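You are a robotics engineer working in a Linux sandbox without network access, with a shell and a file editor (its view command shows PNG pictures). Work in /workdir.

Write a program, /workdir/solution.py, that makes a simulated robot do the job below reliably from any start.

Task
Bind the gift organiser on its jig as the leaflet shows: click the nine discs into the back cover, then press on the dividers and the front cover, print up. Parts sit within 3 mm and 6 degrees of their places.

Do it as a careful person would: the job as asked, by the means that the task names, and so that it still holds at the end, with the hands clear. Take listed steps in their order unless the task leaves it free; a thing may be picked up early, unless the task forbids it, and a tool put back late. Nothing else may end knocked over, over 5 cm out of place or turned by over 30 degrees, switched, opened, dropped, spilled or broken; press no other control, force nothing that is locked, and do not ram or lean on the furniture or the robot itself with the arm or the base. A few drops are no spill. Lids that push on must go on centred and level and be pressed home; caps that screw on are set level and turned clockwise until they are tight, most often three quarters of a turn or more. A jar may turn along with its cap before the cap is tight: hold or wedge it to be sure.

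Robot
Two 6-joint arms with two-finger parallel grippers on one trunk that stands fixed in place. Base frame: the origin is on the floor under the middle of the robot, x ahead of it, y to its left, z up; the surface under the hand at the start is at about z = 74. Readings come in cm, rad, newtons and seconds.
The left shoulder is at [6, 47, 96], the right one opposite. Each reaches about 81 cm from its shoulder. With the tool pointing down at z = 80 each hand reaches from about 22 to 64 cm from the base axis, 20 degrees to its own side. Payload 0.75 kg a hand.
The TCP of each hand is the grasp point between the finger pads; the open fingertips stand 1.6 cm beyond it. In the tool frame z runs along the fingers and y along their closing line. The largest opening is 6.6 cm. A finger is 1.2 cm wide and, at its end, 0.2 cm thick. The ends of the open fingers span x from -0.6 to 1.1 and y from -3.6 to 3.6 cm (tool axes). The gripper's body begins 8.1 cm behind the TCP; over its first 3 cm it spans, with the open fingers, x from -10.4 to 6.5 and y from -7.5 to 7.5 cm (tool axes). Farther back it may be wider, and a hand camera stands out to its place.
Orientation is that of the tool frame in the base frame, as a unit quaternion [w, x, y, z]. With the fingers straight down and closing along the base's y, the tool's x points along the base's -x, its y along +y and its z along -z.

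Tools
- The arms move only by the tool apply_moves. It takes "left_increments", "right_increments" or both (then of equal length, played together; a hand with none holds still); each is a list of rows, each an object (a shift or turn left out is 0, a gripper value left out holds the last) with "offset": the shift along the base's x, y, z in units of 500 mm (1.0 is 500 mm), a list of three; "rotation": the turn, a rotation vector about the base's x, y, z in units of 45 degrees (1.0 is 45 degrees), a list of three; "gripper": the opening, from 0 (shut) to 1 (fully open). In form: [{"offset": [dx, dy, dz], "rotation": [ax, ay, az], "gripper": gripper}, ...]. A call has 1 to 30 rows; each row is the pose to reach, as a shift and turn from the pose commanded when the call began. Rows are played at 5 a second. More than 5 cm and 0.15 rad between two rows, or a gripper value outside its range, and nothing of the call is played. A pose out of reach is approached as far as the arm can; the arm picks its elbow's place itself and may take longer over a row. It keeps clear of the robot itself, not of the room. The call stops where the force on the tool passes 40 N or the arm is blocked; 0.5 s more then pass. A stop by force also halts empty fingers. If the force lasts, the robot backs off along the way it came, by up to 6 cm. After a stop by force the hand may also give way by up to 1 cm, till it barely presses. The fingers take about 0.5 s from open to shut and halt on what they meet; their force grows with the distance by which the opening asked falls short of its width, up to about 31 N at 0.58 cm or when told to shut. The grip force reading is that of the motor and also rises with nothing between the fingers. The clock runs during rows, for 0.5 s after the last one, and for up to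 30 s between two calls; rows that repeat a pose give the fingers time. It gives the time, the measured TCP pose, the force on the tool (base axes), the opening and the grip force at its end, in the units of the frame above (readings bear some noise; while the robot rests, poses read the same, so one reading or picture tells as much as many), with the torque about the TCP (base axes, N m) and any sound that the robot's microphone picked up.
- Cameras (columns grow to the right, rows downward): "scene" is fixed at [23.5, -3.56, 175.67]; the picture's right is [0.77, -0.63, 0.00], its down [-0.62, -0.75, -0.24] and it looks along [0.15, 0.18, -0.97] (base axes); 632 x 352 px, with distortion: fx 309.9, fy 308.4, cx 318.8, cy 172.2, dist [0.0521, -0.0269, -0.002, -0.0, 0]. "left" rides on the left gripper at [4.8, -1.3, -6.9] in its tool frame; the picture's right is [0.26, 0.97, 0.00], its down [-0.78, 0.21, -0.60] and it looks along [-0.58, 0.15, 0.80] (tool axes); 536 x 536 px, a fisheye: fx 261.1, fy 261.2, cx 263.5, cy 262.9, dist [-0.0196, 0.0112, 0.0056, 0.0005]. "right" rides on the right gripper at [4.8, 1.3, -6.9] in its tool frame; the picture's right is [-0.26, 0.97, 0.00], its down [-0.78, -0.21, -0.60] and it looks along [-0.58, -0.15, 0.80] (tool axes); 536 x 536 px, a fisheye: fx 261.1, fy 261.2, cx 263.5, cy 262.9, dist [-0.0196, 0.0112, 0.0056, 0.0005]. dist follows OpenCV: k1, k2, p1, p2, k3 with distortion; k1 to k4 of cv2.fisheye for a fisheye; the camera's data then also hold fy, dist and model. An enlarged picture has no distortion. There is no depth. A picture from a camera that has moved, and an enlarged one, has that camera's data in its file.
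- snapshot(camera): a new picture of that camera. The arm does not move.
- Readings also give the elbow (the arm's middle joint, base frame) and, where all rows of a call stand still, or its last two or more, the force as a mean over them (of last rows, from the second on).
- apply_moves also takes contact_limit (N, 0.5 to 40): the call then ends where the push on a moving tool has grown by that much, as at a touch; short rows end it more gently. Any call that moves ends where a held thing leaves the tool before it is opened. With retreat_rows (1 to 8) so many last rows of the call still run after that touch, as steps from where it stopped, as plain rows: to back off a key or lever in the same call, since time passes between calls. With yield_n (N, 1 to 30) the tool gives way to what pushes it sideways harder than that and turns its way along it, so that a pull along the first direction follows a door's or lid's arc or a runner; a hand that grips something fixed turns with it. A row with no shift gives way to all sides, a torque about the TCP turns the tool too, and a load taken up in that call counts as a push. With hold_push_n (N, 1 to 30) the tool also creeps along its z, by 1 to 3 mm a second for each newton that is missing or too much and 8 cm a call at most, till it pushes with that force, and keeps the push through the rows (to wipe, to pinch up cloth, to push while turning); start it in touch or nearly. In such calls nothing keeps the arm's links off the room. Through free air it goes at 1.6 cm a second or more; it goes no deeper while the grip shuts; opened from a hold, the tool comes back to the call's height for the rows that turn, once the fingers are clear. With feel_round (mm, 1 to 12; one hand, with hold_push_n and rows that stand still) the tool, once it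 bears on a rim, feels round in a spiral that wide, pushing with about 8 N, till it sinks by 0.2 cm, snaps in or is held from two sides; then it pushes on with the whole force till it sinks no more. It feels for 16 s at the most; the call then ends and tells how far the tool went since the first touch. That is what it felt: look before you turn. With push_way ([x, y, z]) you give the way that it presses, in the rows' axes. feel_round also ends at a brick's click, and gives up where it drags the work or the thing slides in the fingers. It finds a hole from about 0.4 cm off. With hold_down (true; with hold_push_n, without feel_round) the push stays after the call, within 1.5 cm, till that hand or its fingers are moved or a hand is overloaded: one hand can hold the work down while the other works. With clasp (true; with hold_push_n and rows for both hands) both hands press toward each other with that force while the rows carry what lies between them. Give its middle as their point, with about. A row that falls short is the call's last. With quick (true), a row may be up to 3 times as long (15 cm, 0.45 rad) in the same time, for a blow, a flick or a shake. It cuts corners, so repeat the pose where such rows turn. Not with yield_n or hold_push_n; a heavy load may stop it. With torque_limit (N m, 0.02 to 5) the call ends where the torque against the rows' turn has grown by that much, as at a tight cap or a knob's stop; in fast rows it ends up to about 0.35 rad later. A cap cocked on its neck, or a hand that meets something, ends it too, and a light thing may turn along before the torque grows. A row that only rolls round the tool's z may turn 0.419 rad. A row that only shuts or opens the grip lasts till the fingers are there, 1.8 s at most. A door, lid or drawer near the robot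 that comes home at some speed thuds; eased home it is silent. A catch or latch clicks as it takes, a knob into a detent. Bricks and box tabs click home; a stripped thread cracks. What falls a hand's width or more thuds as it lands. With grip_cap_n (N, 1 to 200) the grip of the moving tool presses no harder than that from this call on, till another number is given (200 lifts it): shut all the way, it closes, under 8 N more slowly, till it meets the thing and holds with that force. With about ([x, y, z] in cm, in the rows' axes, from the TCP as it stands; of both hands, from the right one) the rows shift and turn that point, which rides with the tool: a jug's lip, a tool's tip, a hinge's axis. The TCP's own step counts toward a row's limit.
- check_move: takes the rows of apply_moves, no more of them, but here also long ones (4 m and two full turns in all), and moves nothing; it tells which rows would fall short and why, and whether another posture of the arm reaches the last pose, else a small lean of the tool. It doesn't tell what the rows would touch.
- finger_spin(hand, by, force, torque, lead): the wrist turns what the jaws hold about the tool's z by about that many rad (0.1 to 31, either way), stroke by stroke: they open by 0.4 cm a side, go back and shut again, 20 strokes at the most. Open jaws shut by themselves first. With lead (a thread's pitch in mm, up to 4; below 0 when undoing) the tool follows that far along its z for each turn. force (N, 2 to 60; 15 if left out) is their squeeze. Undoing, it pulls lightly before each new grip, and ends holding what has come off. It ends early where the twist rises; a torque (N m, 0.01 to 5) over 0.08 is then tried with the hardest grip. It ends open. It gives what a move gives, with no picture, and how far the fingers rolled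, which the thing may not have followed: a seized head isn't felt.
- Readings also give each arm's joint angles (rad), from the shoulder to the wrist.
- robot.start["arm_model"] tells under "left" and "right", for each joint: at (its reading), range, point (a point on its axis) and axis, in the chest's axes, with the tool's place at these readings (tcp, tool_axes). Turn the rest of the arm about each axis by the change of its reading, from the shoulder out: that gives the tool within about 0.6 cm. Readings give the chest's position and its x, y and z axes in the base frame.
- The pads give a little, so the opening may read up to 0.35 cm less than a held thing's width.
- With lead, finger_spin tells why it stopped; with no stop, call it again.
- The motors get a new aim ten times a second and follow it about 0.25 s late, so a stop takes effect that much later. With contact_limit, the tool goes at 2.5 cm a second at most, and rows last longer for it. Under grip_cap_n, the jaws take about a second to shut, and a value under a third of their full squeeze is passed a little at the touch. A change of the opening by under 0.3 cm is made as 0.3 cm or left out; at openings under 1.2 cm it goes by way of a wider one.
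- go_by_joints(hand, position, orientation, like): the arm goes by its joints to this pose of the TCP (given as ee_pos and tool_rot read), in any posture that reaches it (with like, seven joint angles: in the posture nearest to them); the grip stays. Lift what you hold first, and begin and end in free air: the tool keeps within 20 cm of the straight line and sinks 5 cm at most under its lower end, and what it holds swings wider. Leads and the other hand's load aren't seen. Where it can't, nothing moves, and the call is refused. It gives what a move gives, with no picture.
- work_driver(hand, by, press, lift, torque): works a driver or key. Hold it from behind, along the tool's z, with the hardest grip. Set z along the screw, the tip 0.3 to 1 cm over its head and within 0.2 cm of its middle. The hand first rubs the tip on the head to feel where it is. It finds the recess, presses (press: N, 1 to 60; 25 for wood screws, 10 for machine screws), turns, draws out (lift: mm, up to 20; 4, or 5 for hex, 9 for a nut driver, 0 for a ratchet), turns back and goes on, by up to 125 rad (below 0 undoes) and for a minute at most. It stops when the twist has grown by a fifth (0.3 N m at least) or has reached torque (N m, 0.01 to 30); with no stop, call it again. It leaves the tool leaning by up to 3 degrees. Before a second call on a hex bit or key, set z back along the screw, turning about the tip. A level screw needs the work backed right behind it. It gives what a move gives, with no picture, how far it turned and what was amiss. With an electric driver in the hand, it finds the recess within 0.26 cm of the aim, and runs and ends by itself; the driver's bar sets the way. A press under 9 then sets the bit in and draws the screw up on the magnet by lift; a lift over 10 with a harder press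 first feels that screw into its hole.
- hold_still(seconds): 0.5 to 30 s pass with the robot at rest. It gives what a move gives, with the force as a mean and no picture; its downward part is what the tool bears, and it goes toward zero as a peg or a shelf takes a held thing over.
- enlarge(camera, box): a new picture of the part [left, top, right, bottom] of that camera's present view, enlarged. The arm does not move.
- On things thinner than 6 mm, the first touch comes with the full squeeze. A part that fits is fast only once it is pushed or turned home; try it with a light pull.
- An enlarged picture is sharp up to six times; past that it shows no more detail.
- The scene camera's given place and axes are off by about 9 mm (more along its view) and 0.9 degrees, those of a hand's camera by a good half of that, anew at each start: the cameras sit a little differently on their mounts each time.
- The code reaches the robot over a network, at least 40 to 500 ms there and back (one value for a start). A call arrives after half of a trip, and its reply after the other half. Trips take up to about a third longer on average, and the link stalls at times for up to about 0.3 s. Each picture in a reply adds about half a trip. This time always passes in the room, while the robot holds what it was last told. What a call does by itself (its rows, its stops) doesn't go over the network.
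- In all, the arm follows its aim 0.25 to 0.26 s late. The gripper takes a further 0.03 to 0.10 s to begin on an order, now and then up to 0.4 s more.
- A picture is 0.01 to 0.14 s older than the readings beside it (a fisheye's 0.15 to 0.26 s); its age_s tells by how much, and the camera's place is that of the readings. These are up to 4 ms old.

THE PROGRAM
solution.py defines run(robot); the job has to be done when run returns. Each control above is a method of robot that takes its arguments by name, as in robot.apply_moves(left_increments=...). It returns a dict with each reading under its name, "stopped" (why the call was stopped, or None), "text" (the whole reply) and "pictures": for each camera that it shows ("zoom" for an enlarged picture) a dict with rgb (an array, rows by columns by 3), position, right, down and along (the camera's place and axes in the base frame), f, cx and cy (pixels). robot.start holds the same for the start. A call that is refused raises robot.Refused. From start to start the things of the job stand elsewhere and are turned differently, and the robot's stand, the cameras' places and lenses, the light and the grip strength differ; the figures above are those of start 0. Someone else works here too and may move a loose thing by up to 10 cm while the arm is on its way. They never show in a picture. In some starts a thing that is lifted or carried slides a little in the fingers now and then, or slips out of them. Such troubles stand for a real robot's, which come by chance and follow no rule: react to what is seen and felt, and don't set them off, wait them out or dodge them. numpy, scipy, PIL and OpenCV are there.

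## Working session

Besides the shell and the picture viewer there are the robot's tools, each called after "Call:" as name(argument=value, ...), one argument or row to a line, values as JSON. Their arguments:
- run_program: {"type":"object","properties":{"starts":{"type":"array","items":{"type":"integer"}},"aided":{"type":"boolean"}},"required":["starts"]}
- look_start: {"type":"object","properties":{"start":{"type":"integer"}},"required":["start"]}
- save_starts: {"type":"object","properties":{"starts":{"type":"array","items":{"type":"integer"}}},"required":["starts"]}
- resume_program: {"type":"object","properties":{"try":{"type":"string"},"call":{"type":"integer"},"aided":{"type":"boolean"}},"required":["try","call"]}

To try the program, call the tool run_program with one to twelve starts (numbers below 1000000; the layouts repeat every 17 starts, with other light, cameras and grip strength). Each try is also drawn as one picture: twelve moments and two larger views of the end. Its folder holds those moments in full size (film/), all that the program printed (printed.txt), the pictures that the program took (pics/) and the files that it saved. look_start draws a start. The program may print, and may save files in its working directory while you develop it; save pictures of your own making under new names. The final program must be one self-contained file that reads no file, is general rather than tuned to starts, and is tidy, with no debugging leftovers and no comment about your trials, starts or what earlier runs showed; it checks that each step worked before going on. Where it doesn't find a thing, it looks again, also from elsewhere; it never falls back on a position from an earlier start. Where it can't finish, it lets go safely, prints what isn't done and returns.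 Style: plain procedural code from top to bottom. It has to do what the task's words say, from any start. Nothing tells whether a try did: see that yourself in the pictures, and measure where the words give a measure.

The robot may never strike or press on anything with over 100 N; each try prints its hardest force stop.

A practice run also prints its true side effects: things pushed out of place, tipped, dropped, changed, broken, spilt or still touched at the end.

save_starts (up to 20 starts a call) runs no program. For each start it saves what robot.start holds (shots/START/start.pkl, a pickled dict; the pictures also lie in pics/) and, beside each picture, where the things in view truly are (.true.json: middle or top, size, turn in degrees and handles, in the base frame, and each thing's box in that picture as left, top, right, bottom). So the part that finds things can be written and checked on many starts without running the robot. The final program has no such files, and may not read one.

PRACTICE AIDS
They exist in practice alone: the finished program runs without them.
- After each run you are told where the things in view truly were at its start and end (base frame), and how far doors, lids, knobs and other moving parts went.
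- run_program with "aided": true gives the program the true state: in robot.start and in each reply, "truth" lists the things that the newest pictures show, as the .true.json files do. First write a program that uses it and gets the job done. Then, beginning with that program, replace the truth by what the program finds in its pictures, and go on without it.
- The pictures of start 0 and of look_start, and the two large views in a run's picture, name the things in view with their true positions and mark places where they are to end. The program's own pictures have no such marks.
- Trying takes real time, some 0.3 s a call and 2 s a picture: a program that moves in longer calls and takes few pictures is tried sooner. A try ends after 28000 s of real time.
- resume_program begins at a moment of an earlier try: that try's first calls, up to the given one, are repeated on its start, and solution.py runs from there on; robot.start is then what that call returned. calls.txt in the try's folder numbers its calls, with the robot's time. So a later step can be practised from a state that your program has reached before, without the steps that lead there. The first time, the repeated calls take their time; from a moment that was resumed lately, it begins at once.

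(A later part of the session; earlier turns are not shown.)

```bash
cd /workdir/dev; cat main.py; cat lg.sh; wc -l *.py | tail -50
```

```text
# ---------------------------------------------------------------- the job

PARK = frame([32, -38, 110], DOWN)


def prepare():
    """Take the right hand out of the way, and learn its camera and how its fingers feel when empty."""
    go('right', frame(np.r_[tool('right')[:2, 3], PARK[2, 3] - 4], DOWN), grip=6.6)
    for place in ([0, 0, 0], [5, -8, -6], [0, 12, 0]):
        go('right', frame(place) @ PARK)
        if calibrate('right') > 0.8:
            break
    set_grip('right', 0)
    state['idle'] = state['reply']['right_gripper_force']
    set_grip('right', 6.6)


def work():
    """Do the job step by step. Returns what isn't done, or None."""
    prepare()
    if not find_jig():
        return 'the jig was not found; nothing is bound'
    if not find_holder():
        return 'the disc holder was not found; nothing is bound'
    if not bind_discs():
        return 'only %d of the nine discs clicked in; no sheet is bound' % len(state['seated'])
    for name in ORDER:
        if not bind_sheet(name):
            return 'these sheets are not bound: ' + ', '.join(ORDER[len(state['bound']):])
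        state['bound'].append(name)
    return None


def clear_hands():
    """Set down a disc that is still held, and lift the left hand clear of the work."""
    if holds_disc():
        go('left', above(tool('left'), 4))
        touch_down(frame([0, -8, 1.5]), 0)
        lean_on('left', 7, 0.3)
        set_grip('left', 2.2)
    T = tool('left')
    go('left', frame(np.r_[T[:2, 3], max(T[2, 3], 100)], T[:3, :3]))
    set_grip('left', 6.6)


def run(robot):
    begin(robot)
    try:
        undone = work()
    except robot.Refused as refusal:
        undone = 'a move was refused (%s) with %d discs and %d sheets bound' % (refusal, len(state['seated']), len(state['bound']))
    clear_hands()
    print('Not done: ' + undone if undone else 'Done: nine discs, five dividers and the front cover clicked home.')
#!/bin/bash
# compact log: lg.sh run_start [grep pattern]
sed -E 's/  +/ /g; s/([0-9]\.[0-9]{2})[0-9]+/\1/g' /workdir/runs/$1/log.txt | cut -c1-190 | grep -E "${2:-.}"
    38 e16.py
    38 e17.py
    22 e18.py
    36 e19.py
    50 e2.py
    14 e20.py
    25 e21.py
    26 e22.py
    27 e23.py
     8 e24.py
    16 e25.py
    24 e26.py
    11 e27.py
    12 e3.py
    43 e30.py
    33 e31.py
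    34 e32.py
    15 e4.py
     8 e5.py
    28 e6.py
    17 e7.py
    30 e8.py
    27 e9.py
   129 fallen.py
    22 fing.py
    38 fing2.py
    50 fing3.py
    29 geo.py
     6 head.py
    33 ik.py
    50 jig1.py
    11 kin.py
   234 lay.py
    46 lib0.py
    55 main.py
    13 mont.py
   177 mot.py
     4 res.py
   295 sheets.py
    16 st.py
    18 st2.py
    10 st3.py
    19 st4.py
    23 t.py
    50 tf.py
    26 tf2.py
    17 tw.py
   376 vis.py
    65 vis2.py
  2859 total
```

```bash
cd /workdir/dev; cat mot.py; cat sheets.py
```

```text
# ---------------------------------------------------------------- moving the arms

HANDS = ('left', 'right')
DOWN = np.diag([-1.0, 1.0, -1.0])
JOINTS = [0, 1, 3, 4, 5, 6]
SLACK = np.array([0.001, 0.017, 0.005, 0.001, 0.002, 0.0015])
CREEP_TIME = 20
state = {}


def tool(hand):
    """The tool's pose as the arm reads it."""
    return tool_frame(state['reply'], hand)


def joints(hand):
    return np.array(state['reply'][hand + '_joint angles'])[JOINTS]


def push(hand):
    """The upward force on the tool."""
    return state['reply'][hand + '_contact_force'][2]


def opening(hand):
    return state['reply'][hand + '_width']


def jacobian(hand):
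    arm = state['robot'].start['arm_model'][hand]
    T, points, axes = np.eye(4), [], []
    for j, angle in zip(JOINTS, joints(hand)):
        point, axis = np.array(arm['point'][j]), np.array(arm['axis'][j])
        points.append(carry(T, point))
        axes.append(T[:3, :3] @ axis)
        T = T @ frame(point, turn(axis * (angle - arm['at'][j]))) @ frame(-point)
    return np.vstack([np.cross(axes, carry(T, arm['tcp']) - np.array(points)).T, np.array(axes).T])


def gap(T, goal):
    """The shift and turn that lead from T to goal."""
    return np.r_[goal[:3, 3] - T[:3, 3], turn_of(goal[:3, :3] @ T[:3, :3].T)]


def play(hand, steps, grip=None, **options):
    """Play rows of shift (cm) and turn (rad), and keep count of how far each joint trails its command."""
    rows = [{'offset': (s[:3] / 50).tolist(), 'rotation': (s[3:] / (np.pi / 4)).tolist()} for s in np.array(steps, float)]
    if grip is not None:
        for row, width in zip(rows, np.atleast_1d(grip)):
            row['gripper'] = float(np.clip(width / 6.6, 0, 1))
    before, J = joints(hand), jacobian(hand)
    reply = state['robot'].apply_moves(**{hand + '_increments': rows}, **options)
    idle = HANDS[hand == 'left']
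    state['trail'][idle] *= np.exp((state['reply']['clock'] - reply['clock']) / CREEP_TIME)
    state['reply'] = reply
    state['snaps'] += 'snap' in reply['text']
    moved = joints(hand) - before
    early, late = np.linalg.solve(J, steps[-1]), np.linalg.solve(jacobian(hand), steps[-1])
    trail = np.where(np.abs(moved) > 0.006, np.sign(moved) * SLACK, state['trail'][hand] + (early + late) / 2 - moved)
    turned_back = (early * late < 0) & (np.abs(late - early) > 4 * SLACK)
    way_back = np.sign(late) * late ** 2 / np.maximum(2 * np.abs(late - early), 1e-6)
    state['trail'][hand] = np.clip(np.where(turned_back, np.sign(early) * SLACK + way_back, trail), -SLACK, SLACK)
    if reply['stopped']:
        state['trail'][hand] = np.zeros(6)
    LOG(hand, steps, grip, options, reply, (early + late) / 2, moved)  #D
    return reply


def shift(hand, step, pace=3.5, rest=0, lead=np.zeros(6), **options):
    """One straight move by a shift and turn, eased at both ends; lead is added from the first row on."""
    step = np.r_[step, np.zeros(6 - len(step))]
    n = int(max(1, np.ceil(np.linalg.norm(step[:3]) / pace), np.ceil(np.linalg.norm(step[3:]) / 0.11)))
    if n + rest > 29:
        shift(hand, step / 2, pace, 0, lead, **options)
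        return shift(hand, step / 2, pace, rest, **options)
    t = np.arange(0 if lead.any() else 1, n + 1) / n
    t -= 0.25 * np.sin(2 * np.pi * t) / (2 * np.pi)
    return play(hand, lead + np.outer(np.r_[t, np.ones(rest)], step), **options)


def loosen(hand, turns):
    """The extra command that the joints need to come loose from their friction for these turns."""
    return jacobian(hand) @ np.where(turns != 0, np.sign(turns) * SLACK - state['trail'][hand], 0)


def go(hand, goal, rest=1, **options):
    """Move straight to a pose. Joints that are nearly right stay as they are."""
    step = gap(tool(hand), goal)
    J = jacobian(hand)
    turns = np.linalg.solve(J, step)
    turns[np.abs(turns) * np.maximum(np.linalg.norm(J[:3], axis=0), 10) < 0.08] = 0
    return shift(hand, J @ turns, rest=rest, lead=loosen(hand, turns), **options)


def trim(hand, goal, within, tries=6):
    """Bring the fingertips sideways to a pose with the wrist, whose joints move most finely.

    within: the distances allowed along the tool's x and y."""
    for n in range(tries + 1):
        across = tool(hand)[:3, :2]
        miss = gap(tool(hand), goal)[:3] @ across
        if (np.abs(miss) < within).all() or n == tries:
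            return (np.abs(miss) < within).all()
        if np.linalg.norm(miss) > 0.45:
            go(hand, goal, rest=2)
        else:
            turns = np.zeros(6)
            turns[3:5] = 0.8 * np.linalg.solve(across.T @ jacobian(hand)[:3, 3:5], miss)
            turns[np.abs(turns) < 0.0008] = 0
            shift(hand, jacobian(hand) @ turns + loosen(hand, turns), rest=2)


def height_over(hand, goal):
    return tool(hand)[2, 3] - goal[2, 3]


def come_down(hand, goal, heights):
    """Descend toward a pose by stages, each of which puts right what the last one missed. It never turns back up."""
    for height in heights:
        if height_over(hand, goal) > height + 0.2:
            go(hand, above(goal, height), rest=2, pace=1.2)


def sink(hand, goal, height):
    """Descend a last short way, with the wrist alone keeping the fingertips over the pose."""
    miss, J = gap(tool(hand), above(goal, height)), jacobian(hand)
    turns = np.linalg.solve(J, [0, 0, min(miss[2], -0.1), 0, 0, 0])
    turns[3:5] += 0.8 * np.linalg.solve(J[:2, 3:5], np.clip(miss[:2], -0.4, 0.4))
    shift(hand, J @ turns, pace=0.3, rest=2, lead=loosen(hand, turns))


def lean_on(hand, force, step):
    """Push down till something clicks or the force is reached. Returns how far the command then lies too deep."""
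    snaps, aim = state['snaps'], tool(hand)[2, 3]
    for _ in range(14):
        if state['snaps'] > snaps or push(hand) > force:
            break
        if shift(hand, [0, 0, -step], pace=0.25, rest=2)['stopped']:
            return 0
        aim -= step
    return tool(hand)[2, 3] - aim


def set_grip(hand, width):
    play(hand, np.zeros((2, 6)), grip=width)


# ---------------------------------------------------------------- looking

def look(hand):
    """A picture from a hand's camera, and the transform from the world to that camera's true axes."""
    pic = state['robot'].snapshot(camera=hand)['pictures'][hand]
    read = camera_frame(pic) @ state['nominal'][hand]
    return pic, state['mount'][hand] @ inv(frame(read[:3, 3], state['skew'][hand] @ read[:3, :3]))


def as_read(hand, T):
    """What the arm has to read for the tool to be truly at T."""
    return frame(T[:3, 3], state['skew'][hand].T @ T[:3, :3])


def truly(hand):
    T = tool(hand)
    return frame(T[:3, 3], state['skew'][hand] @ T[:3, :3])


def above(T, height):
    return frame([0, 0, height]) @ T


def begin(robot):
    state.update(robot=robot, reply=robot.start, snaps=0, trail={h: np.zeros(6) for h in HANDS},
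                 skew={h: np.eye(3) for h in HANDS}, nominal={}, mount={}, clear={h: 0 for h in HANDS},
                 full=list(range(9)), seated=[], bound=[], sorter=None, slots={}, offset=np.zeros(3),
                 watched=np.eye(4), drawn=None)


# ---------------------------------------------------------------- watching the sheets
# The left hand watches while the right one carries. Poses of sheets are kept in the jig's frame. The sorter's pose
# is that of a sheet in its first slot.

WATCHES = [frame([1.5, 3, 25], rz(-8) @ rx(-32) @ UPRIGHT), frame([-2, 1, 22], rx(-30) @ UPRIGHT),
           frame([5, 1, 22], rz(-16) @ rx(-30) @ UPRIGHT)]
STANDING = rx(-90)
SORTER_FLOOR = -1.37
MIDDLE = (0, -9, 0)
CORNERS = [(-10, 0, 0), (10, 0, 0)]
TINTS = {'green': [(30, 51, 32)], 'yellow': [(186, 122, 34)], 'pink': [(115, 63, 53)], 'purple': [(69, 32, 34)],
         'blue': [(38, 47, 61)], 'floral': [(160, 115, 93), (110, 40, 27)]}


def watch(first=0, poses=WATCHES):
    """Take the left hand to where it overlooks the jig and the sorter, and measure its camera against the jig."""
    for pose in poses[first:] + poses[:first]:
        go('left', as_read('left', state['jig'] @ pose), grip=6.6, rest=2)
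        pic, C = look('left')
        C = C @ state['jig']
        model = np.vstack([jig_outline(eye_of(C), state['seated'], not state['bound']), jig_far_outline()])
        start, _ = search_pose(pic, C, model[::3], [4, 4, 4, 0.5, 0.5, 0.5], pose[:3, 3])
        fits = [fit_outline([(pic, C)], model, np.eye(4), [5, 5, 5, 0.5, 0.5, 0.5], [4, 3, 2, 2], pose[:3, 3], guess)
                for guess in (inv(C) @ start, state['watched'])]
        T, on = max(fits, key=lambda f: f[1].mean())
        P('watch', vec(frame(-pose[:3, 3]) @ T @ frame(pose[:3, 3])), on.mean())  #D
        save('watch', (pic, C @ T, model, on, C))  #D
        if on.mean() > (0.38 if holds_sheet() else 0.55):
            state['watched'], pic['eye'] = T, C @ T
            return pic
    return None


def glance():
    """A further picture from the watching hand, with its camera from the jig."""
    pic, C = look('left')
    C = C @ state['jig'] @ state['watched']
    model = jig_outline(eye_of(C), state['seated'], False)
    T, _ = fit_outline([(pic, C)], model, np.eye(4), [0.15, 0.15, 0.15, 0.05, 0.05, 0.05], [3, 2], eye_of(C))
    P('glance', vec(T))  #D
    pic['eye'] = C @ T
    return pic


def fit_sheet(pic, name, guess, spread, pivot):
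    """The pose of a sheet near guess in a picture of the watching hand, and the share of its outline that shows there.

    The cover's label and border show only where a flower touches them, so less is asked of it."""
    model, eye = face_outline(name), pic['eye']
    start, _ = search_pose(pic, eye @ guess, model[::3], spread, pivot)
    S, on = fit_outline([(pic, eye)], model, guess, 1.5 * np.array(spread), [3, 2, 2], pivot, inv(eye) @ start)
    P('sheet', name, vec(S), on.mean(), vec(frame(-np.array(pivot)) @ inv(guess) @ S @ frame(pivot)))  #D
    save('sheet', (pic, eye, S, name, on, guess, spread, pivot))  #D
    return S, on.mean() / (0.76 if name == 'floral' else 1)


def sweep_sheet(pic, name, guesses, shifts):
    """The best of these guesses at a sheet's pose, each tried with all these shifts."""
    found = [best_shift(pic, pic['eye'] @ guess, face_outline(name, 0.8), shifts, 2.5) + (guess,) for guess in guesses]
    step, _, guess = max(found, key=lambda f: f[1])
    return guess @ frame(step)


def see_sheet(pic, name, guess, spread, pivot):
    """The pose of a sheet near guess, or None. Where it doesn't show clearly, the search widens."""
    S, shown = fit_sheet(pic, name, guess, spread, pivot)
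    if shown < 0.74:
        turned = [guess @ frame(pivot, rz(a)) @ frame(-np.array(pivot)) for a in span(40, 2)]
        guess = sweep_sheet(pic, name, turned, lattice(span(4, 0.3), span(4, 0.3), [0]))
        S, shown = max((S, shown), fit_sheet(pic, name, guess, [3, 3, 1.5, 0.4, 0.4, 0.6], MIDDLE), key=lambda f: f[1])
    return S if shown > 0.63 else None


def in_slot(sorter, slot):
    return sorter @ frame([0, 0, -slot * SLOT_PITCH])


def upright(S):
    """The pose nearest to S of a sheet that stands in the sorter."""
    return frame(np.r_[carry(S, MIDDLE)[:2], SORTER_FLOOR], rz(np.degrees(np.arctan2(S[1, 0], S[0, 0]))) @ STANDING)


def see_sorter(pic):
    """Measure the sorter by its foremost sheet: where it was last, else anywhere beside the jig."""
    slot = min(state['slots'], default=0)
    name = state['slots'].get(slot)
    spread, shown = [1, 2, 0.4, 0.5, 0.2, 0.5], 0
    if state['sorter'] is not None:
        S, shown = fit_sheet(pic, name, in_slot(state['sorter'], slot), spread, MIDDLE)
    if shown < 0.68:
        guesses = [frame([0, -42, SORTER_FLOOR], rz(yaw) @ STANDING) for yaw in span(36, 6)]
        T = sweep_sheet(pic, name, guesses, lattice(span(24, 0.4), [0], span(20, 0.5)))
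        for _ in range(3):
            T, clear = fit_sheet(pic, name, upright(T), spread, MIDDLE)
        if clear > shown + 0.06:
            S, shown = T, clear
    if shown < 0.6:
        return False
    state['sorter'] = in_slot(upright(S), -slot)
    return True


def name_slots(pic):
    """Tell the sheets in the sorter apart by the colours of the strips and tabs that show over one another."""
    strip = lattice(span(10.5, 0.2), [-17.72], [0.35])
    corners = pixels(pic, carry(pic['eye'], np.vstack([carry(in_slot(state['sorter'], slot), strip) for slot in (0, 5)])))
    box = np.clip(np.r_[corners.min(0) - 15, corners.max(0) + 15], 0, pic['rgb'].shape[0] - 1)
    zoom = state['robot'].enlarge(camera='left', box=[int(b) for b in box])['pictures']['zoom']
    eye = inv(camera_frame(zoom)) @ camera_frame(pic) @ pic['eye']

    def shades(slot, points):
        return np.log(colours(zoom, pixels(zoom, carry(eye @ in_slot(state['sorter'], slot), points)))[:, :3] + 8)

    tints = {name: np.log(np.array(TINTS[name]) + 8) for name in ORDER}
    light = np.mean([np.median(shades(k, strip), 0) - tints[name].mean(0) for k, name in enumerate(ORDER)], 0)
    likeness = np.zeros((6, 6))
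    for slot, k in np.ndindex(6, 6):
        a, b, _ = min(fore_edge(ORDER[k]), key=lambda piece: piece[2])
        for points in (strip, lattice(np.linspace(a, b, 40), [-18.3, -18.7], [0.35])):
            apart = (shades(slot, points) - light)[:, None] - tints[ORDER[k]]
            likeness[slot, k] += np.exp(-(apart.var(2) / 0.1 ** 2 + apart.mean(2) ** 2 / 0.5 ** 2).min(1)).mean() / 2
    slots, names = linear_sum_assignment(-likeness)
    P('likeness\n', likeness)  #D
    save('names', (zoom, eye, state['sorter']))  #D
    if likeness[slots, names].mean() > 0.3:
        state['slots'] = {int(slot): ORDER[k] for slot, k in zip(slots, names)}
        state['light'] = light
    return bool(state['slots'])


def find_sorter():
    for first in range(len(WATCHES)):
        pic = watch(first)
        if pic and see_sorter(pic) and (state['slots'] or name_slots(pic)):
            return True
        state['sorter'] = None
    return False


# ---------------------------------------------------------------- taking a sheet

PEEKS = [frame([0, 4.5, -8]), frame([0, -4.5, -8]), frame([1, 6, -10])]
INCLINE = 58


def grip_on(name):
    """The tool on a sheet: by the corner nearest the robot, with the fingers pointing at the sheet's middle."""
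    half, width = sheet_size(name)
    return frame([3.75 - half, 1.3 - width, 0], rz(-45) @ rx(90) @ DOWN)


def for_right(T):
    """A pose in the jig's frame, in the right arm's world."""
    return frame(state['offset']) @ state['jig'] @ T


def from_right(T):
    return inv(for_right(np.eye(4))) @ T


def see_corner(slot):
    """Measure the sorter with the right camera. Returns the pose of the sheet in this slot, or None."""
    pic, C = look('right')
    guess, p = for_right(state['sorter']), tool('right')[:3, 3]
    pivot = carry(inv(guess), p)

    def model(slots):
        return np.vstack([rim_outline(state['slots'][k], k, eye_of(C @ guess), k == min(state['slots'])) for k in slots])

    near = [k for k in state['slots'] if abs(k - slot + 0.5) < 4]
    spread = np.array([1.5, 1.5, 1.5, 0.5, 0.3, 0.5] if state['bound'] else [3, 3, 3, 0.8, 0.5, 0.8])
    start, _ = search_pose(pic, C @ guess, model(near)[::2], spread, pivot, 4000)
    T, on = fit_outline([(pic, C)], model(near), guess, spread, [4, 3, 2, 2], pivot, inv(C) @ start)
    S, own = fit_outline([(pic, C)], model([slot]), T, [1, 0.1, 0.1, 0.02, 0.02, 0.05], [8, 5, 3, 2], (0, 0, -slot * SLOT_PITCH))
    P('corner', vec(frame(-pivot) @ inv(guess) @ T @ frame(pivot)), on.mean(), 'lean', vec(inv(T) @ S)[0], own.mean())  #D
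    save('corner', (pic, C, guess, T, S, model(near), model([slot]), dict(state['slots']), slot, pivot))  #D
    if own.mean() < 0.3:
        return None
    E = guess[:3, :3] @ T[:3, :3].T
    level = frame(p, E) @ frame(-p)
    state['skew']['right'] = E @ state['skew']['right']
    state['offset'] = state['offset'] + (level @ T)[:3, 3] - guess[:3, 3]
    return from_right(in_slot(level @ S, slot))


def holds_sheet():
    """Shut on nothing, the fingers meet, and their motor presses less. A grip that has gone slack is first shut anew."""
    if opening('right') < 0.5 and state['reply']['right_gripper_force'] < state['idle'] / 2:
        set_grip('right', 0)
    surplus = state['reply']['right_gripper_force'] - state['idle']
    return opening('right') < 0.5 and surplus > (-3 if opening('right') > 0.015 else 6)


def sorter_stays():
    before = state['sorter']
    return see_sorter(glance()) and np.abs(carry(before, CORNERS) - carry(state['sorter'], CORNERS)).max() < 1.5


def jaws_for(slot):
    return (3.0, 2.1, 1.5)[(slot - 1 in state['slots']) + (slot + 1 in state['slots'])]


def reach_sheet(name, S, jaws):
    """Slide the open fingers over the corner of the sheet at S. Tells whether they got there freely."""
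    goal = as_read('right', for_right(S) @ grip_on(name))
    if go('right', goal @ frame([0, 0, -7.5]), grip=jaws)['stopped']:
        return False
    for back in (5.5, 3, 1.2, 0):
        stage = goal @ frame([0, 0, -back])
        if go('right', stage, rest=2, pace=1.0)['stopped'] or push('right') > 14:
            return False
        if back > 5:
            trim('right', stage, (0.3, 0.12))
        P('stage', vec(inv(stage) @ tool('right')))  #D
    return True


def back_off(jaws):
    set_grip('right', jaws)
    go('right', tool('right') @ frame([0, 0, -7.5]), pace=1.5)
    go('right', above(tool('right'), 10))


def take_sheet(name, attempt):
    """Grip a sheet that stands in its slit. Returns its pose, or None."""
    slot = next(k for k, n in state['slots'].items() if n == name)
    peek = as_read('right', for_right(in_slot(state['sorter'], slot)) @ grip_on(name) @ PEEKS[attempt % len(PEEKS)])
    go('right', above(peek, 3), grip=6.6)
    go('right', peek, rest=2)
    S = see_corner(slot) if sorter_stays() else None
    if S is None:
        go('right', above(peek, 10))
        return None
    jaws = jaws_for(slot)
    if reach_sheet(name, S, jaws) and sorter_stays():
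        set_grip('right', 0)
    if not holds_sheet():
        back_off(jaws)
        return None
    del state['slots'][slot]
    state['drawn'] = slot
    return S


def see_held(name, guess, spread):
    """The pose of the sheet in the right hand, if need be from other viewpoints, or None.

    Where the sheet has slid in the fingers, their new place on it is noted."""
    for n in range(len(WATCHES)):
        pic = holds_sheet() and (watch(n) if n else glance())
        S = see_sheet(pic, name, guess, spread, state['grip'][:3, 3]) if pic else None
        if S is not None:
            seen = inv(S) @ from_right(truly('right'))
            slid = gap(state['grip'], seen)
            P('in hand', slid[:3], np.degrees(slid[3:]))  #D
            if np.linalg.norm(slid[:2]) > 1.5 or abs(slid[5]) > 0.1:
                state['grip'] = frame(state['grip'][:3, 3] + slid[:3] * [1, 1, 0], turn([0, 0, slid[5]]) @ state['grip'][:3, :3])
            return S
    return None


def steer(name, S, goal, pace=1.0):
    """Move the held sheet from S to goal, and measure where it has got to."""
    before = tool('right')
    go('right', for_right(goal) @ inv(for_right(S)) @ before, rest=2, pace=pace)
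    return see_held(name, from_right(tool('right') @ inv(before) @ for_right(S)), [1, 1, 1, 0.3, 0.3, 0.3])


def behind_others(S):
    return any(slot * SLOT_PITCH < -(inv(state['sorter']) @ S)[2, 3] for slot in state['slots'])


def lift_sheet(name, S):
    """Draw the gripped sheet up over the others, lean it back a little and look how it hangs. Tells whether it is held."""
    state['grip'] = grip_on(name)
    height = SORTER_FLOOR + (26 if behind_others(S) else 21.5) - S[2, 3]
    lean = turn_of(state['sorter'][:3, :3] @ rx(7) @ S[:3, :3].T)

    def raised(h):
        share = np.clip(0.04 * (h - 5) / max(np.linalg.norm(lean), 0.01), 0, 1)
        return frame(S[:3, 3] + [0, 0, h], turn(share * lean) @ S[:3, :3])

    def pose(h):
        return as_read('right', for_right(raised(h)) @ state['grip'])

    go('right', pose(3), pace=1.0, rest=0)
    if holds_sheet():
        play('right', [gap(tool('right'), pose(h)) for h in np.linspace(3, height, 8)[1:]])
    P('lifted', vec(inv(pose(height)) @ tool('right')))  #D
    seen = see_held(name, from_right(truly('right')) @ inv(state['grip']), [3, 3, 3, 0.6, 0.6, 0.6])
    if seen is not None and carry(seen, CORNERS)[:, 2].min() < raised(height)[2, 3] - 2:
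        steer(name, seen, raised(height), 1.5)
    return holds_sheet()
```

```bash
cd /workdir/dev; ./lg.sh 049_start200 | sed -n '/===== green/,$p' | head -120
```

```text
===== green 357.3
 359.8 l [-8.87 3.29 17.7 ] 9 g6.6 p [ 41.69 25.18 102.39] F [11.7, -4.3, 0.4] w 6.59 0.0 
watch [ 0.28 -1.14 0.71 0.05 -0.16 -0.07] 0.88
sheet None [-91.04 5.95 -6.26 1.08 -29.6 -1.29] 0.94 [-1.18 1.75 -0.26 0.14 -0.08 0.13]
sheet None [-91.05 5.98 -6.28 1.08 -29.6 -1.29] 0.94 [-1.18 0.04 -0.27 0. -0.08 0. ]
sheet None [-91.05 5.98 -6.27 1.08 -29.6 -1.29] 0.94 [-1.19 0. -0.27 -0. -0.08 -0. ]
likeness
 [[0. 0.75 0.11 0.36 0. 0.03]
 [0. 0.26 0.1 0.6 0.31 0.04]
 [0.36 0. 0.02 0.17 0.43 0.04]
 [0.48 0. 0.45 0.12 0.09 0.07]
 [0.06 0. 0.64 0.08 0.04 0.28]
 [0.04 0. 0.3 0.02 0. 0.39]]
 367.9 r [ -5.83 28.57 -11.31] 11 g6.6 p [ 25.93 -9.8 100.54] F [-0.6, -12.8, -3.9] w 6.58 0.1 
 369.4 r [ 0.47 0.27 -3.37] 4 p [26.37 -9.21 97.63] F [-0.9, 3.3, 5.9] w 6.58 0.1 
glance [-0.01 0.02 0.03 -0. -0.01 0.01]
sheet yellow [-91.11 6.06 -6.32 1.07 -29.56 -1.25] 0.94 [-1.25 0.08 -0.25 -0.01 -0.12 0.05]
corner [ 2.12 1.65 -1.9 0.1 -0.55 0.8 ] 0.49 lean -0.01 0.66
 375.1 r [-0.36 -3.8 1.18] 4 g1.5 p [ 26.14 -12.95 97.84] F [1.6, 13.2, 0.7] w 1.51 0.1 
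 377.0 r [ 1.48 -0.22 -3.02] 6 p [ 27.46 -13.32 95.9 ] F [-0.1, 3.1, 4.4] w 1.51 0.0 
 378.3 r [0.1 0.1 0.1] 3 p [ 27.56 -13.22 95.87] F [-0.8, 1.0, 4.2] w 1.51 0.1 
stage [-0.25 -0.52 -0.51 0.13 -0.03 0.15]
 380.2 r [ 1.79 -0.21 -1.58] 6 p [ 29.32 -13.47 94.32] F [-1.5, -0.6, 5.5] w 1.51 0.1 
stage [ 0.38 -0.19 -0.28 0.04 -0.05 0.01]
 381.6 r [ 1.33 -0.13 -1.19] 4 p [ 30.72 -13.45 93.22] F [-0.5, 3.8, 4.7] w 1.51 0.0 
stage [-0.16 -0.01 0.45 -0.09 0.16 -0.03]
 383.1 r [ 0.8 -0.26 -0.91] 4 p [ 31.45 -13.74 92.33] F [0.0, 3.2, 6.0] w 1.51 0.1 
stage [-0.32 0.12 -0.23 0.03 -0.04 -0.06]
glance [-0. -0.01 0.04 0.02 -0. -0. ]
sheet yellow [-91.18 6.33 -6.45 1.04 -29.53 -1.25] 0.95 [-1.33 0.26 -0.17 -0.02 -0.12 0.04]
 385.2 r [0. 0. 0.] 2 g0.0 p [ 31.47 -13.76 92.27] F [-1.4, 2.7, 6.8] w 0.03 33.2 
 386.9 r [0.16 0.44 4.61] 5 p [ 31.55 -13.69 94.96] F [-0.1, -3.0, -9.9] w 0.03 32.8 
 389.0 r [-0.3 -2.01 23.23] 7 p [ 31.47 -15.12 119.23] F [-2.9, -9.0, -9.2] w 0.03 32.8 
lifted [-0.89 -0.31 1.47 -0.76 0.76 -0.54]
glance [ 0. -0.01 0.04 0.02 0. -0. ]
sheet green [-79.8 5.28 -7.12 0.23 -36.35 25.94] 0.94 [ 1.42 -0.44 -0.16 -0.16 0. 0.5 ]
in hand [ 0.15 -0.01 -0.5 ] [-1.42 0.44 0.16]
 391.8 r [ 0.35 16.63 -2.2 ] 6 p [ 31.81 1.23 116.96] F [-4.8, -16.0, -8.0] w 0.03 33.0 
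 394.4 r [ -0.17 12.88 -19.19] 10 p [31.69 13.93 97.51] F [-1.8, -2.5, 1.9] w 0.03 33.6 
glance [ 0.01 -0.01 0.05 0.01 0.01 -0. ]
sheet green [-59.56 -0.78 -1.41 1.05 -0.81 6.43] 0.80 [-1.56 0.01 -1.54 0.6 0.52 -0.16]
in hand [-0.54 -0.12 -0.4 ] [1.25 0.32 1.53]
 397.2 r [-0.64 -0.36 -0.47] 6 p [31.12 13.78 94.91] F [4.3, 23.7, -1.8] w 0.03 32.7 
glance [ 0.01 -0.02 0.05 0.03 0. -0. ]
sheet green [-58.56 0.35 -0.21 0.07 -0.69 3.78] 0.83 [ 0.13 0.32 -0.16 0.03 -0.05 -0.03]
in hand [-0.57 -0.07 -0.38] [1.1 0.11 1.7 ]
 399.6 r [-0.04 0. -2.9 ] 4 p [31.04 13.7 94.14] F [1.9, 10.2, 2.2] w 0.03 33.7 
glance [ 0. -0.02 0.05 0.02 0. 0. ]
sheet green [-57.75 0.24 -0.22 0.02 -0.58 3.15] 0.88 [ 0.13 0.23 0.11 0.02 -0.01 -0.02]
in hand [-0.59 -0.06 -0.36] [ 0.99 -0.1 1.6 ]
 402.5 r [ 0.01 0.15 -1.23] 6 p [31.05 13.88 93.61] F [0.5, 5.8, 3.8] w 0.03 33.3 
glance [ 0.01 -0.02 0.05 0.03 0.01 0. ]
sheet green [-57.69 0.05 -0.19 0.08 -0.37 2.64] 0.93 [-0.22 0.1 0.02 0.03 0.02 -0.01]
in hand [-0.62 -0.08 -0.35] [ 1.22 -0.19 1.59]
 405.3 r [-0.04 -0.03 -1.48] 6 p [30.94 13.83 92.27] F [0.8, 4.9, 5.8] w 0.03 33.1 
glance [ 0.01 -0.04 0.05 0.04 0. -0. ]
sheet green [-57.99 -0.4 0.02 0.01 -0.42 1.3 ] 0.91 [-0.04 0.05 -0.11 0.03 0. 0.02]
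in hand [-0.66 -0.08 -0.37] [ 1.28 -0.25 1.71]
 407.5 r [0.05 0.23 0.09] 4 p [30.95 13.93 91.97] F [-0.4, -9.6, 2.2] w 0.03 32.9 
glance [ 0.01 -0.02 0.04 0.03 0. 0. ]
sheet green [-57.16 -0.62 0.14 0. -0.13 1.07] 0.84 [ 0.63 -0.07 -0.11 -0.01 0.04 -0.08]
in hand [-0.64 -0.12 -0.28] [ 0.67 -0.16 1.83]
 409.6 r [0. 0. 0.] 2 g1.0 p [30.95 13.93 91.94] F [-1.4, -9.5, 1.0] w 1.04 0.1 
 414.5 r [ 0.05 -8.08 -7.9 ] 21 g3.8 p [30.82 5.68 82.54] F [2.4, 13.6, -5.3] w 3.79 0.1 
laid [ 0.8 0.53 -0.99 1.13 -0.66 0.83]
glance [ 0.01 -0.02 0.04 0.02 0.01 0. ]
sheet green [ 5.82 0.38 -4.44 -0.04 -0.36 2.1 ] 0.97 [ 5.82 0.38 -4.44 -0.04 0.09 1.78]
sheet green [ 5.81 0.38 -4.43 -0.04 -0.35 2.1 ] 0.96 [17.8 0.85 -4.38 -0.04 -0.28 1.76]
sheet green [-13.86 -4.64 -2.76 -0.16 -1. 0.51] 0.60 [ 6.12 -4.08 -3.51 -0.16 -0.58 -0.01]
sheet green [ 2.6 -1.93 -3.43 -0.26 -0.92 0.64] 0.72 [ 2.6 -1.93 -3.43 -0.26 -0.47 0.22]
sheet green [ 5.87 0.41 -4.44 -0.03 -0.35 2.12] 0.97 [ 5.84 0.71 1.55 -0.11 0.75 0.78]
 420.3 r [-0.02 0. 22.97] 8 p [ 30.99 6.41 104.6 ] F [-0.3, -3.1, -8.3] w 3.79 0.0 
 422.2 r [ -1.57 -14.79 4.54] 6 g6.6 p [ 29.48 -8.15 111.08] F [2.6, 13.0, 5.3] w 6.59 0.2 
 424.7 l [ -2.87 -14.5 -18.55] 9 g0.0 p [38.23 11.23 84.66] F [-8.5, 10.0, 1.3] w 0.0 25.7 
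 426.6 l [ 0.08 -0.19 -3.26] 6 p [38.52 10.86 81.83] F [1.0, -1.7, 3.8] w 0.0 26.0 
 428.2 l [-0.07 -0.05 -1.95] 5 p [38.37 10.73 79.88] F [1.6, -1.8, 4.1] w 0.0 25.7 
 429.5 l [ 0. 0. -0.25] 3 p [38.37 10.76 79.58] F [1.3, -0.7, 4.9] w 0.0 26.5 
 430.8 l [ 0. 0. -0.25] 3 p [38.38 10.74 79.34] F [-0.1, -0.6, 6.1] w 0.0 25.7 
 435.7 l [ 0.97 -2.55 0. ] 21 {'hold_push_n': 3} p [39.43 8.54 78.7 ] F [-8.7, 12.4, 4.8] w 0.0 26.1 
 437.4 l [-0.08 -0.35 0. ] 5 {'hold_push_n': 3} p [39.53 8.3 78.69] F [-8.3, 13.9, 7.9] w 0.0 25.8 
 439.6 l [0.27 0.46 7. ] 8 p [39.07 8.66 83.18] F [-0.3, 1.2, -6.8] w 0.0 26.1 
 442.5 l [ 1.67 17.19 18.02] 11 g6.6 p [ 41.32 25.34 102.12] F [0.3, -1.2, -6.3] w 6.59 0.1 
watch [ 0.25 -1.28 0.73 0.02 -0.16 -0.03] 0.87
sheet green [ 0.22 0.59 -3.31 -0.04 -0.95 0.36] 0.94 [ 0.22 0.59 -3.31 -0.04 -0.5 -0.06]
 446.4 l [ -2.6 -15.25 -19.21] 9 g0.0 p [38.38 10.5 84.3 ] F [-8.1, 8.9, 2.2] w 0.0 25.8 
 448.2 l [ 0.05 -0.14 -3.48] 6 p [38.67 10.16 80.97] F [-0.8, 1.5, 3.7] w 0.0 26.0 
 449.9 l [ 0.03 -0.02 -1.68] 5 p [38.73 10.16 79.29] F [0.8, -0.8, 4.0] w 0.0 26.1 
 451.2 l [ 0. 0. -0.25] 3 p [38.74 10.14 79.09] F [1.3, 0.2, 5.2] w 0.0 25.7 
 452.5 l [ 0. 0. -0.25] 3 p [38.74 10.13 78.78] F [0.5, -0.1, 3.9] w 0.0 25.8 
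 453.8 l [ 0. 0. -0.25] 3 p [38.75 10.11 78.77] F [-0.2, 2.0, 8.4] w 0.0 25.7 
 457.6 l [ 0.73 -1.87 0. ] 16 {'hold_push_n': 3} p [39.43 8.71 78.76] F [-6.5, 9.1, 6.9] w 0.0 25.8 
 459.5 l [ 0.05 -0.47 0. ] 6 {'hold_push_n': 3} p [39.64 8.16 78.76] F [-8.8, 11.3, 6.3] w 0.0 25.9 
 461.8 l [0.1 0.39 7. ] 8 p [39.14 8.61 83.44] F [0.1, 0.3, -6.9] w 0.0 25.8 
 464.7 l [ 1.6 17.24 17.76] 11 g6.6 p [ 41.24 25.27 101.98] F [3.7, -1.5, -4.6] w 6.59 0.1 
watch [ 0.22 -1.22 0.69 0.04 -0.12 -0.05] 0.89
sheet green [ 0.23 0.56 -3.3 -0.05 -0.97 0.36] 0.95 [ 0.23 0.56 -3.3 -0.05 -0.52 -0.06]
 468.4 l [ -2.54 -15.19 -19.07] 9 g0.0 p [38.37 10.55 84.2 ] F [-8.0, 9.8, 1.9] w 0.0 26.2 
 470.3 l [ 0.05 -0.21 -3.38] 6 p [38.75 10.09 81.13] F [0.9, -0.9, 4.5] w 0.0 26.0 
 471.9 l [-0.03 0.06 -1.84] 5 p [38.63 9.99 79.32] F [0.6, -0.6, 3.6] w 0.0 25.7 
 473.2 l [ 0. 0. -0.25] 3 p [38.6 10.02 79.03] F [0.2, -0.8, 4.5] w 0.0 25.7 
 474.5 l [ 0. 0. -0.25] 3 p [38.62 10. 78.79] F [-0.6, 1.4, 4.5] w 0.0 25.9 
 475.8 l [ 0. 0. -0.25] 3 p [38.65 9.97 78.76] F [1.1, 0.3, 10.3] w 0.0 26.3 
 480.6 l [ 0.74 -2.65 0. ] 21 {'hold_push_n': 3} p [39.5 7.91 78.77] F [-9.1, 10.8, 4.8] w 0.0 25.8 
 482.7 l [-0.11 -0.59 0. ] 7 {'hold_push_n': 3} p [39.59 7.26 78.75] F [-6.8, 12.2, 5.4] w 0.0 25.8 
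 485.0 l [0.3 0.53 7. ] 8 p [39.09 7.82 83.26] F [-0.2, -0.1, -7.3] w 0.0 26.2 
 487.9 l [ 1.65 18.03 17.93] 11 g6.6 p [ 41.37 25.27 102.05] F [0.9, -0.9, -6.9] w 6.58 0.1 
watch [ 0.24 -1.19 0.69 0.01 -0.13 -0.06] 0.89
sheet green [ 0.24 0.56 -3.41 -0.04 -0.98 0.36] 0.93 [ 0.24 0.56 -3.41 -0.04 -0.53 -0.06]
 491.7 l [ -2.68 -15.2 -19.15] 9 g0.0 p [38.36 10.54 84.16] F [-7.5, 9.3, 2.1] w 0.0 25.8 
 493.6 l [ 0.07 -0.18 -3.35] 6 p [38.65 10.1 81.13] F [0.3, 0.6, 3.6] w 0.0 25.6 
 495.2 l [ 0.08 0.06 -1.83] 5 p [38.69 10.01 79.37] F [1.3, -2.4, 3.8] w 0.0 26.2 
 496.5 l [ 0. 0. -0.25] 3 p [38.7 10. 79.06] F [0.2, -1.8, 4.5] w 0.0 26.0 
 497.8 l [ 0. 0. -0.25] 3 p [38.7 10.02 78.87] F [0.8, -1.6, 4.1] w 0.0 25.9 
 499.1 l [ 0. 0. -0.25] 3 p [38.72 10.02 78.76] F [0.4, 0.1, 7.4] w 0.0 25.4 
 503.9 l [ 0.76 -2.64 0. ] 21 {'hold_push_n': 3} p [39.6 7.94 78.75] F [-8.8, 12.8, 6.5] w 0.0 25.9 
 505.8 l [-0.12 -0.56 0. ] 6 {'hold_push_n': 3} p [39.66 7.42 78.76] F [-7.1, 11.9, 5.7] w 0.0 25.6 
 508.1 l [0.31 0.61 7. ] 8 p [39.07 7.98 83.23] F [-0.1, 0.6, -7.6] w 0.0 25.9 
 511.0 l [ 1.67 17.87 17.97] 11 g6.6 p [ 41.39 25.28 102.23] F [5.0, -2.1, -3.3] w 6.59 0.0 
watch [ 0.23 -1.15 0.68 0.08 -0.13 -0.06] 0.89
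sheet green [ 0.27 0.51 -3.38 -0.05 -0.97 0.37] 0.94 [ 0.27 0.51 -3.38 -0.05 -0.52 -0.05]
```

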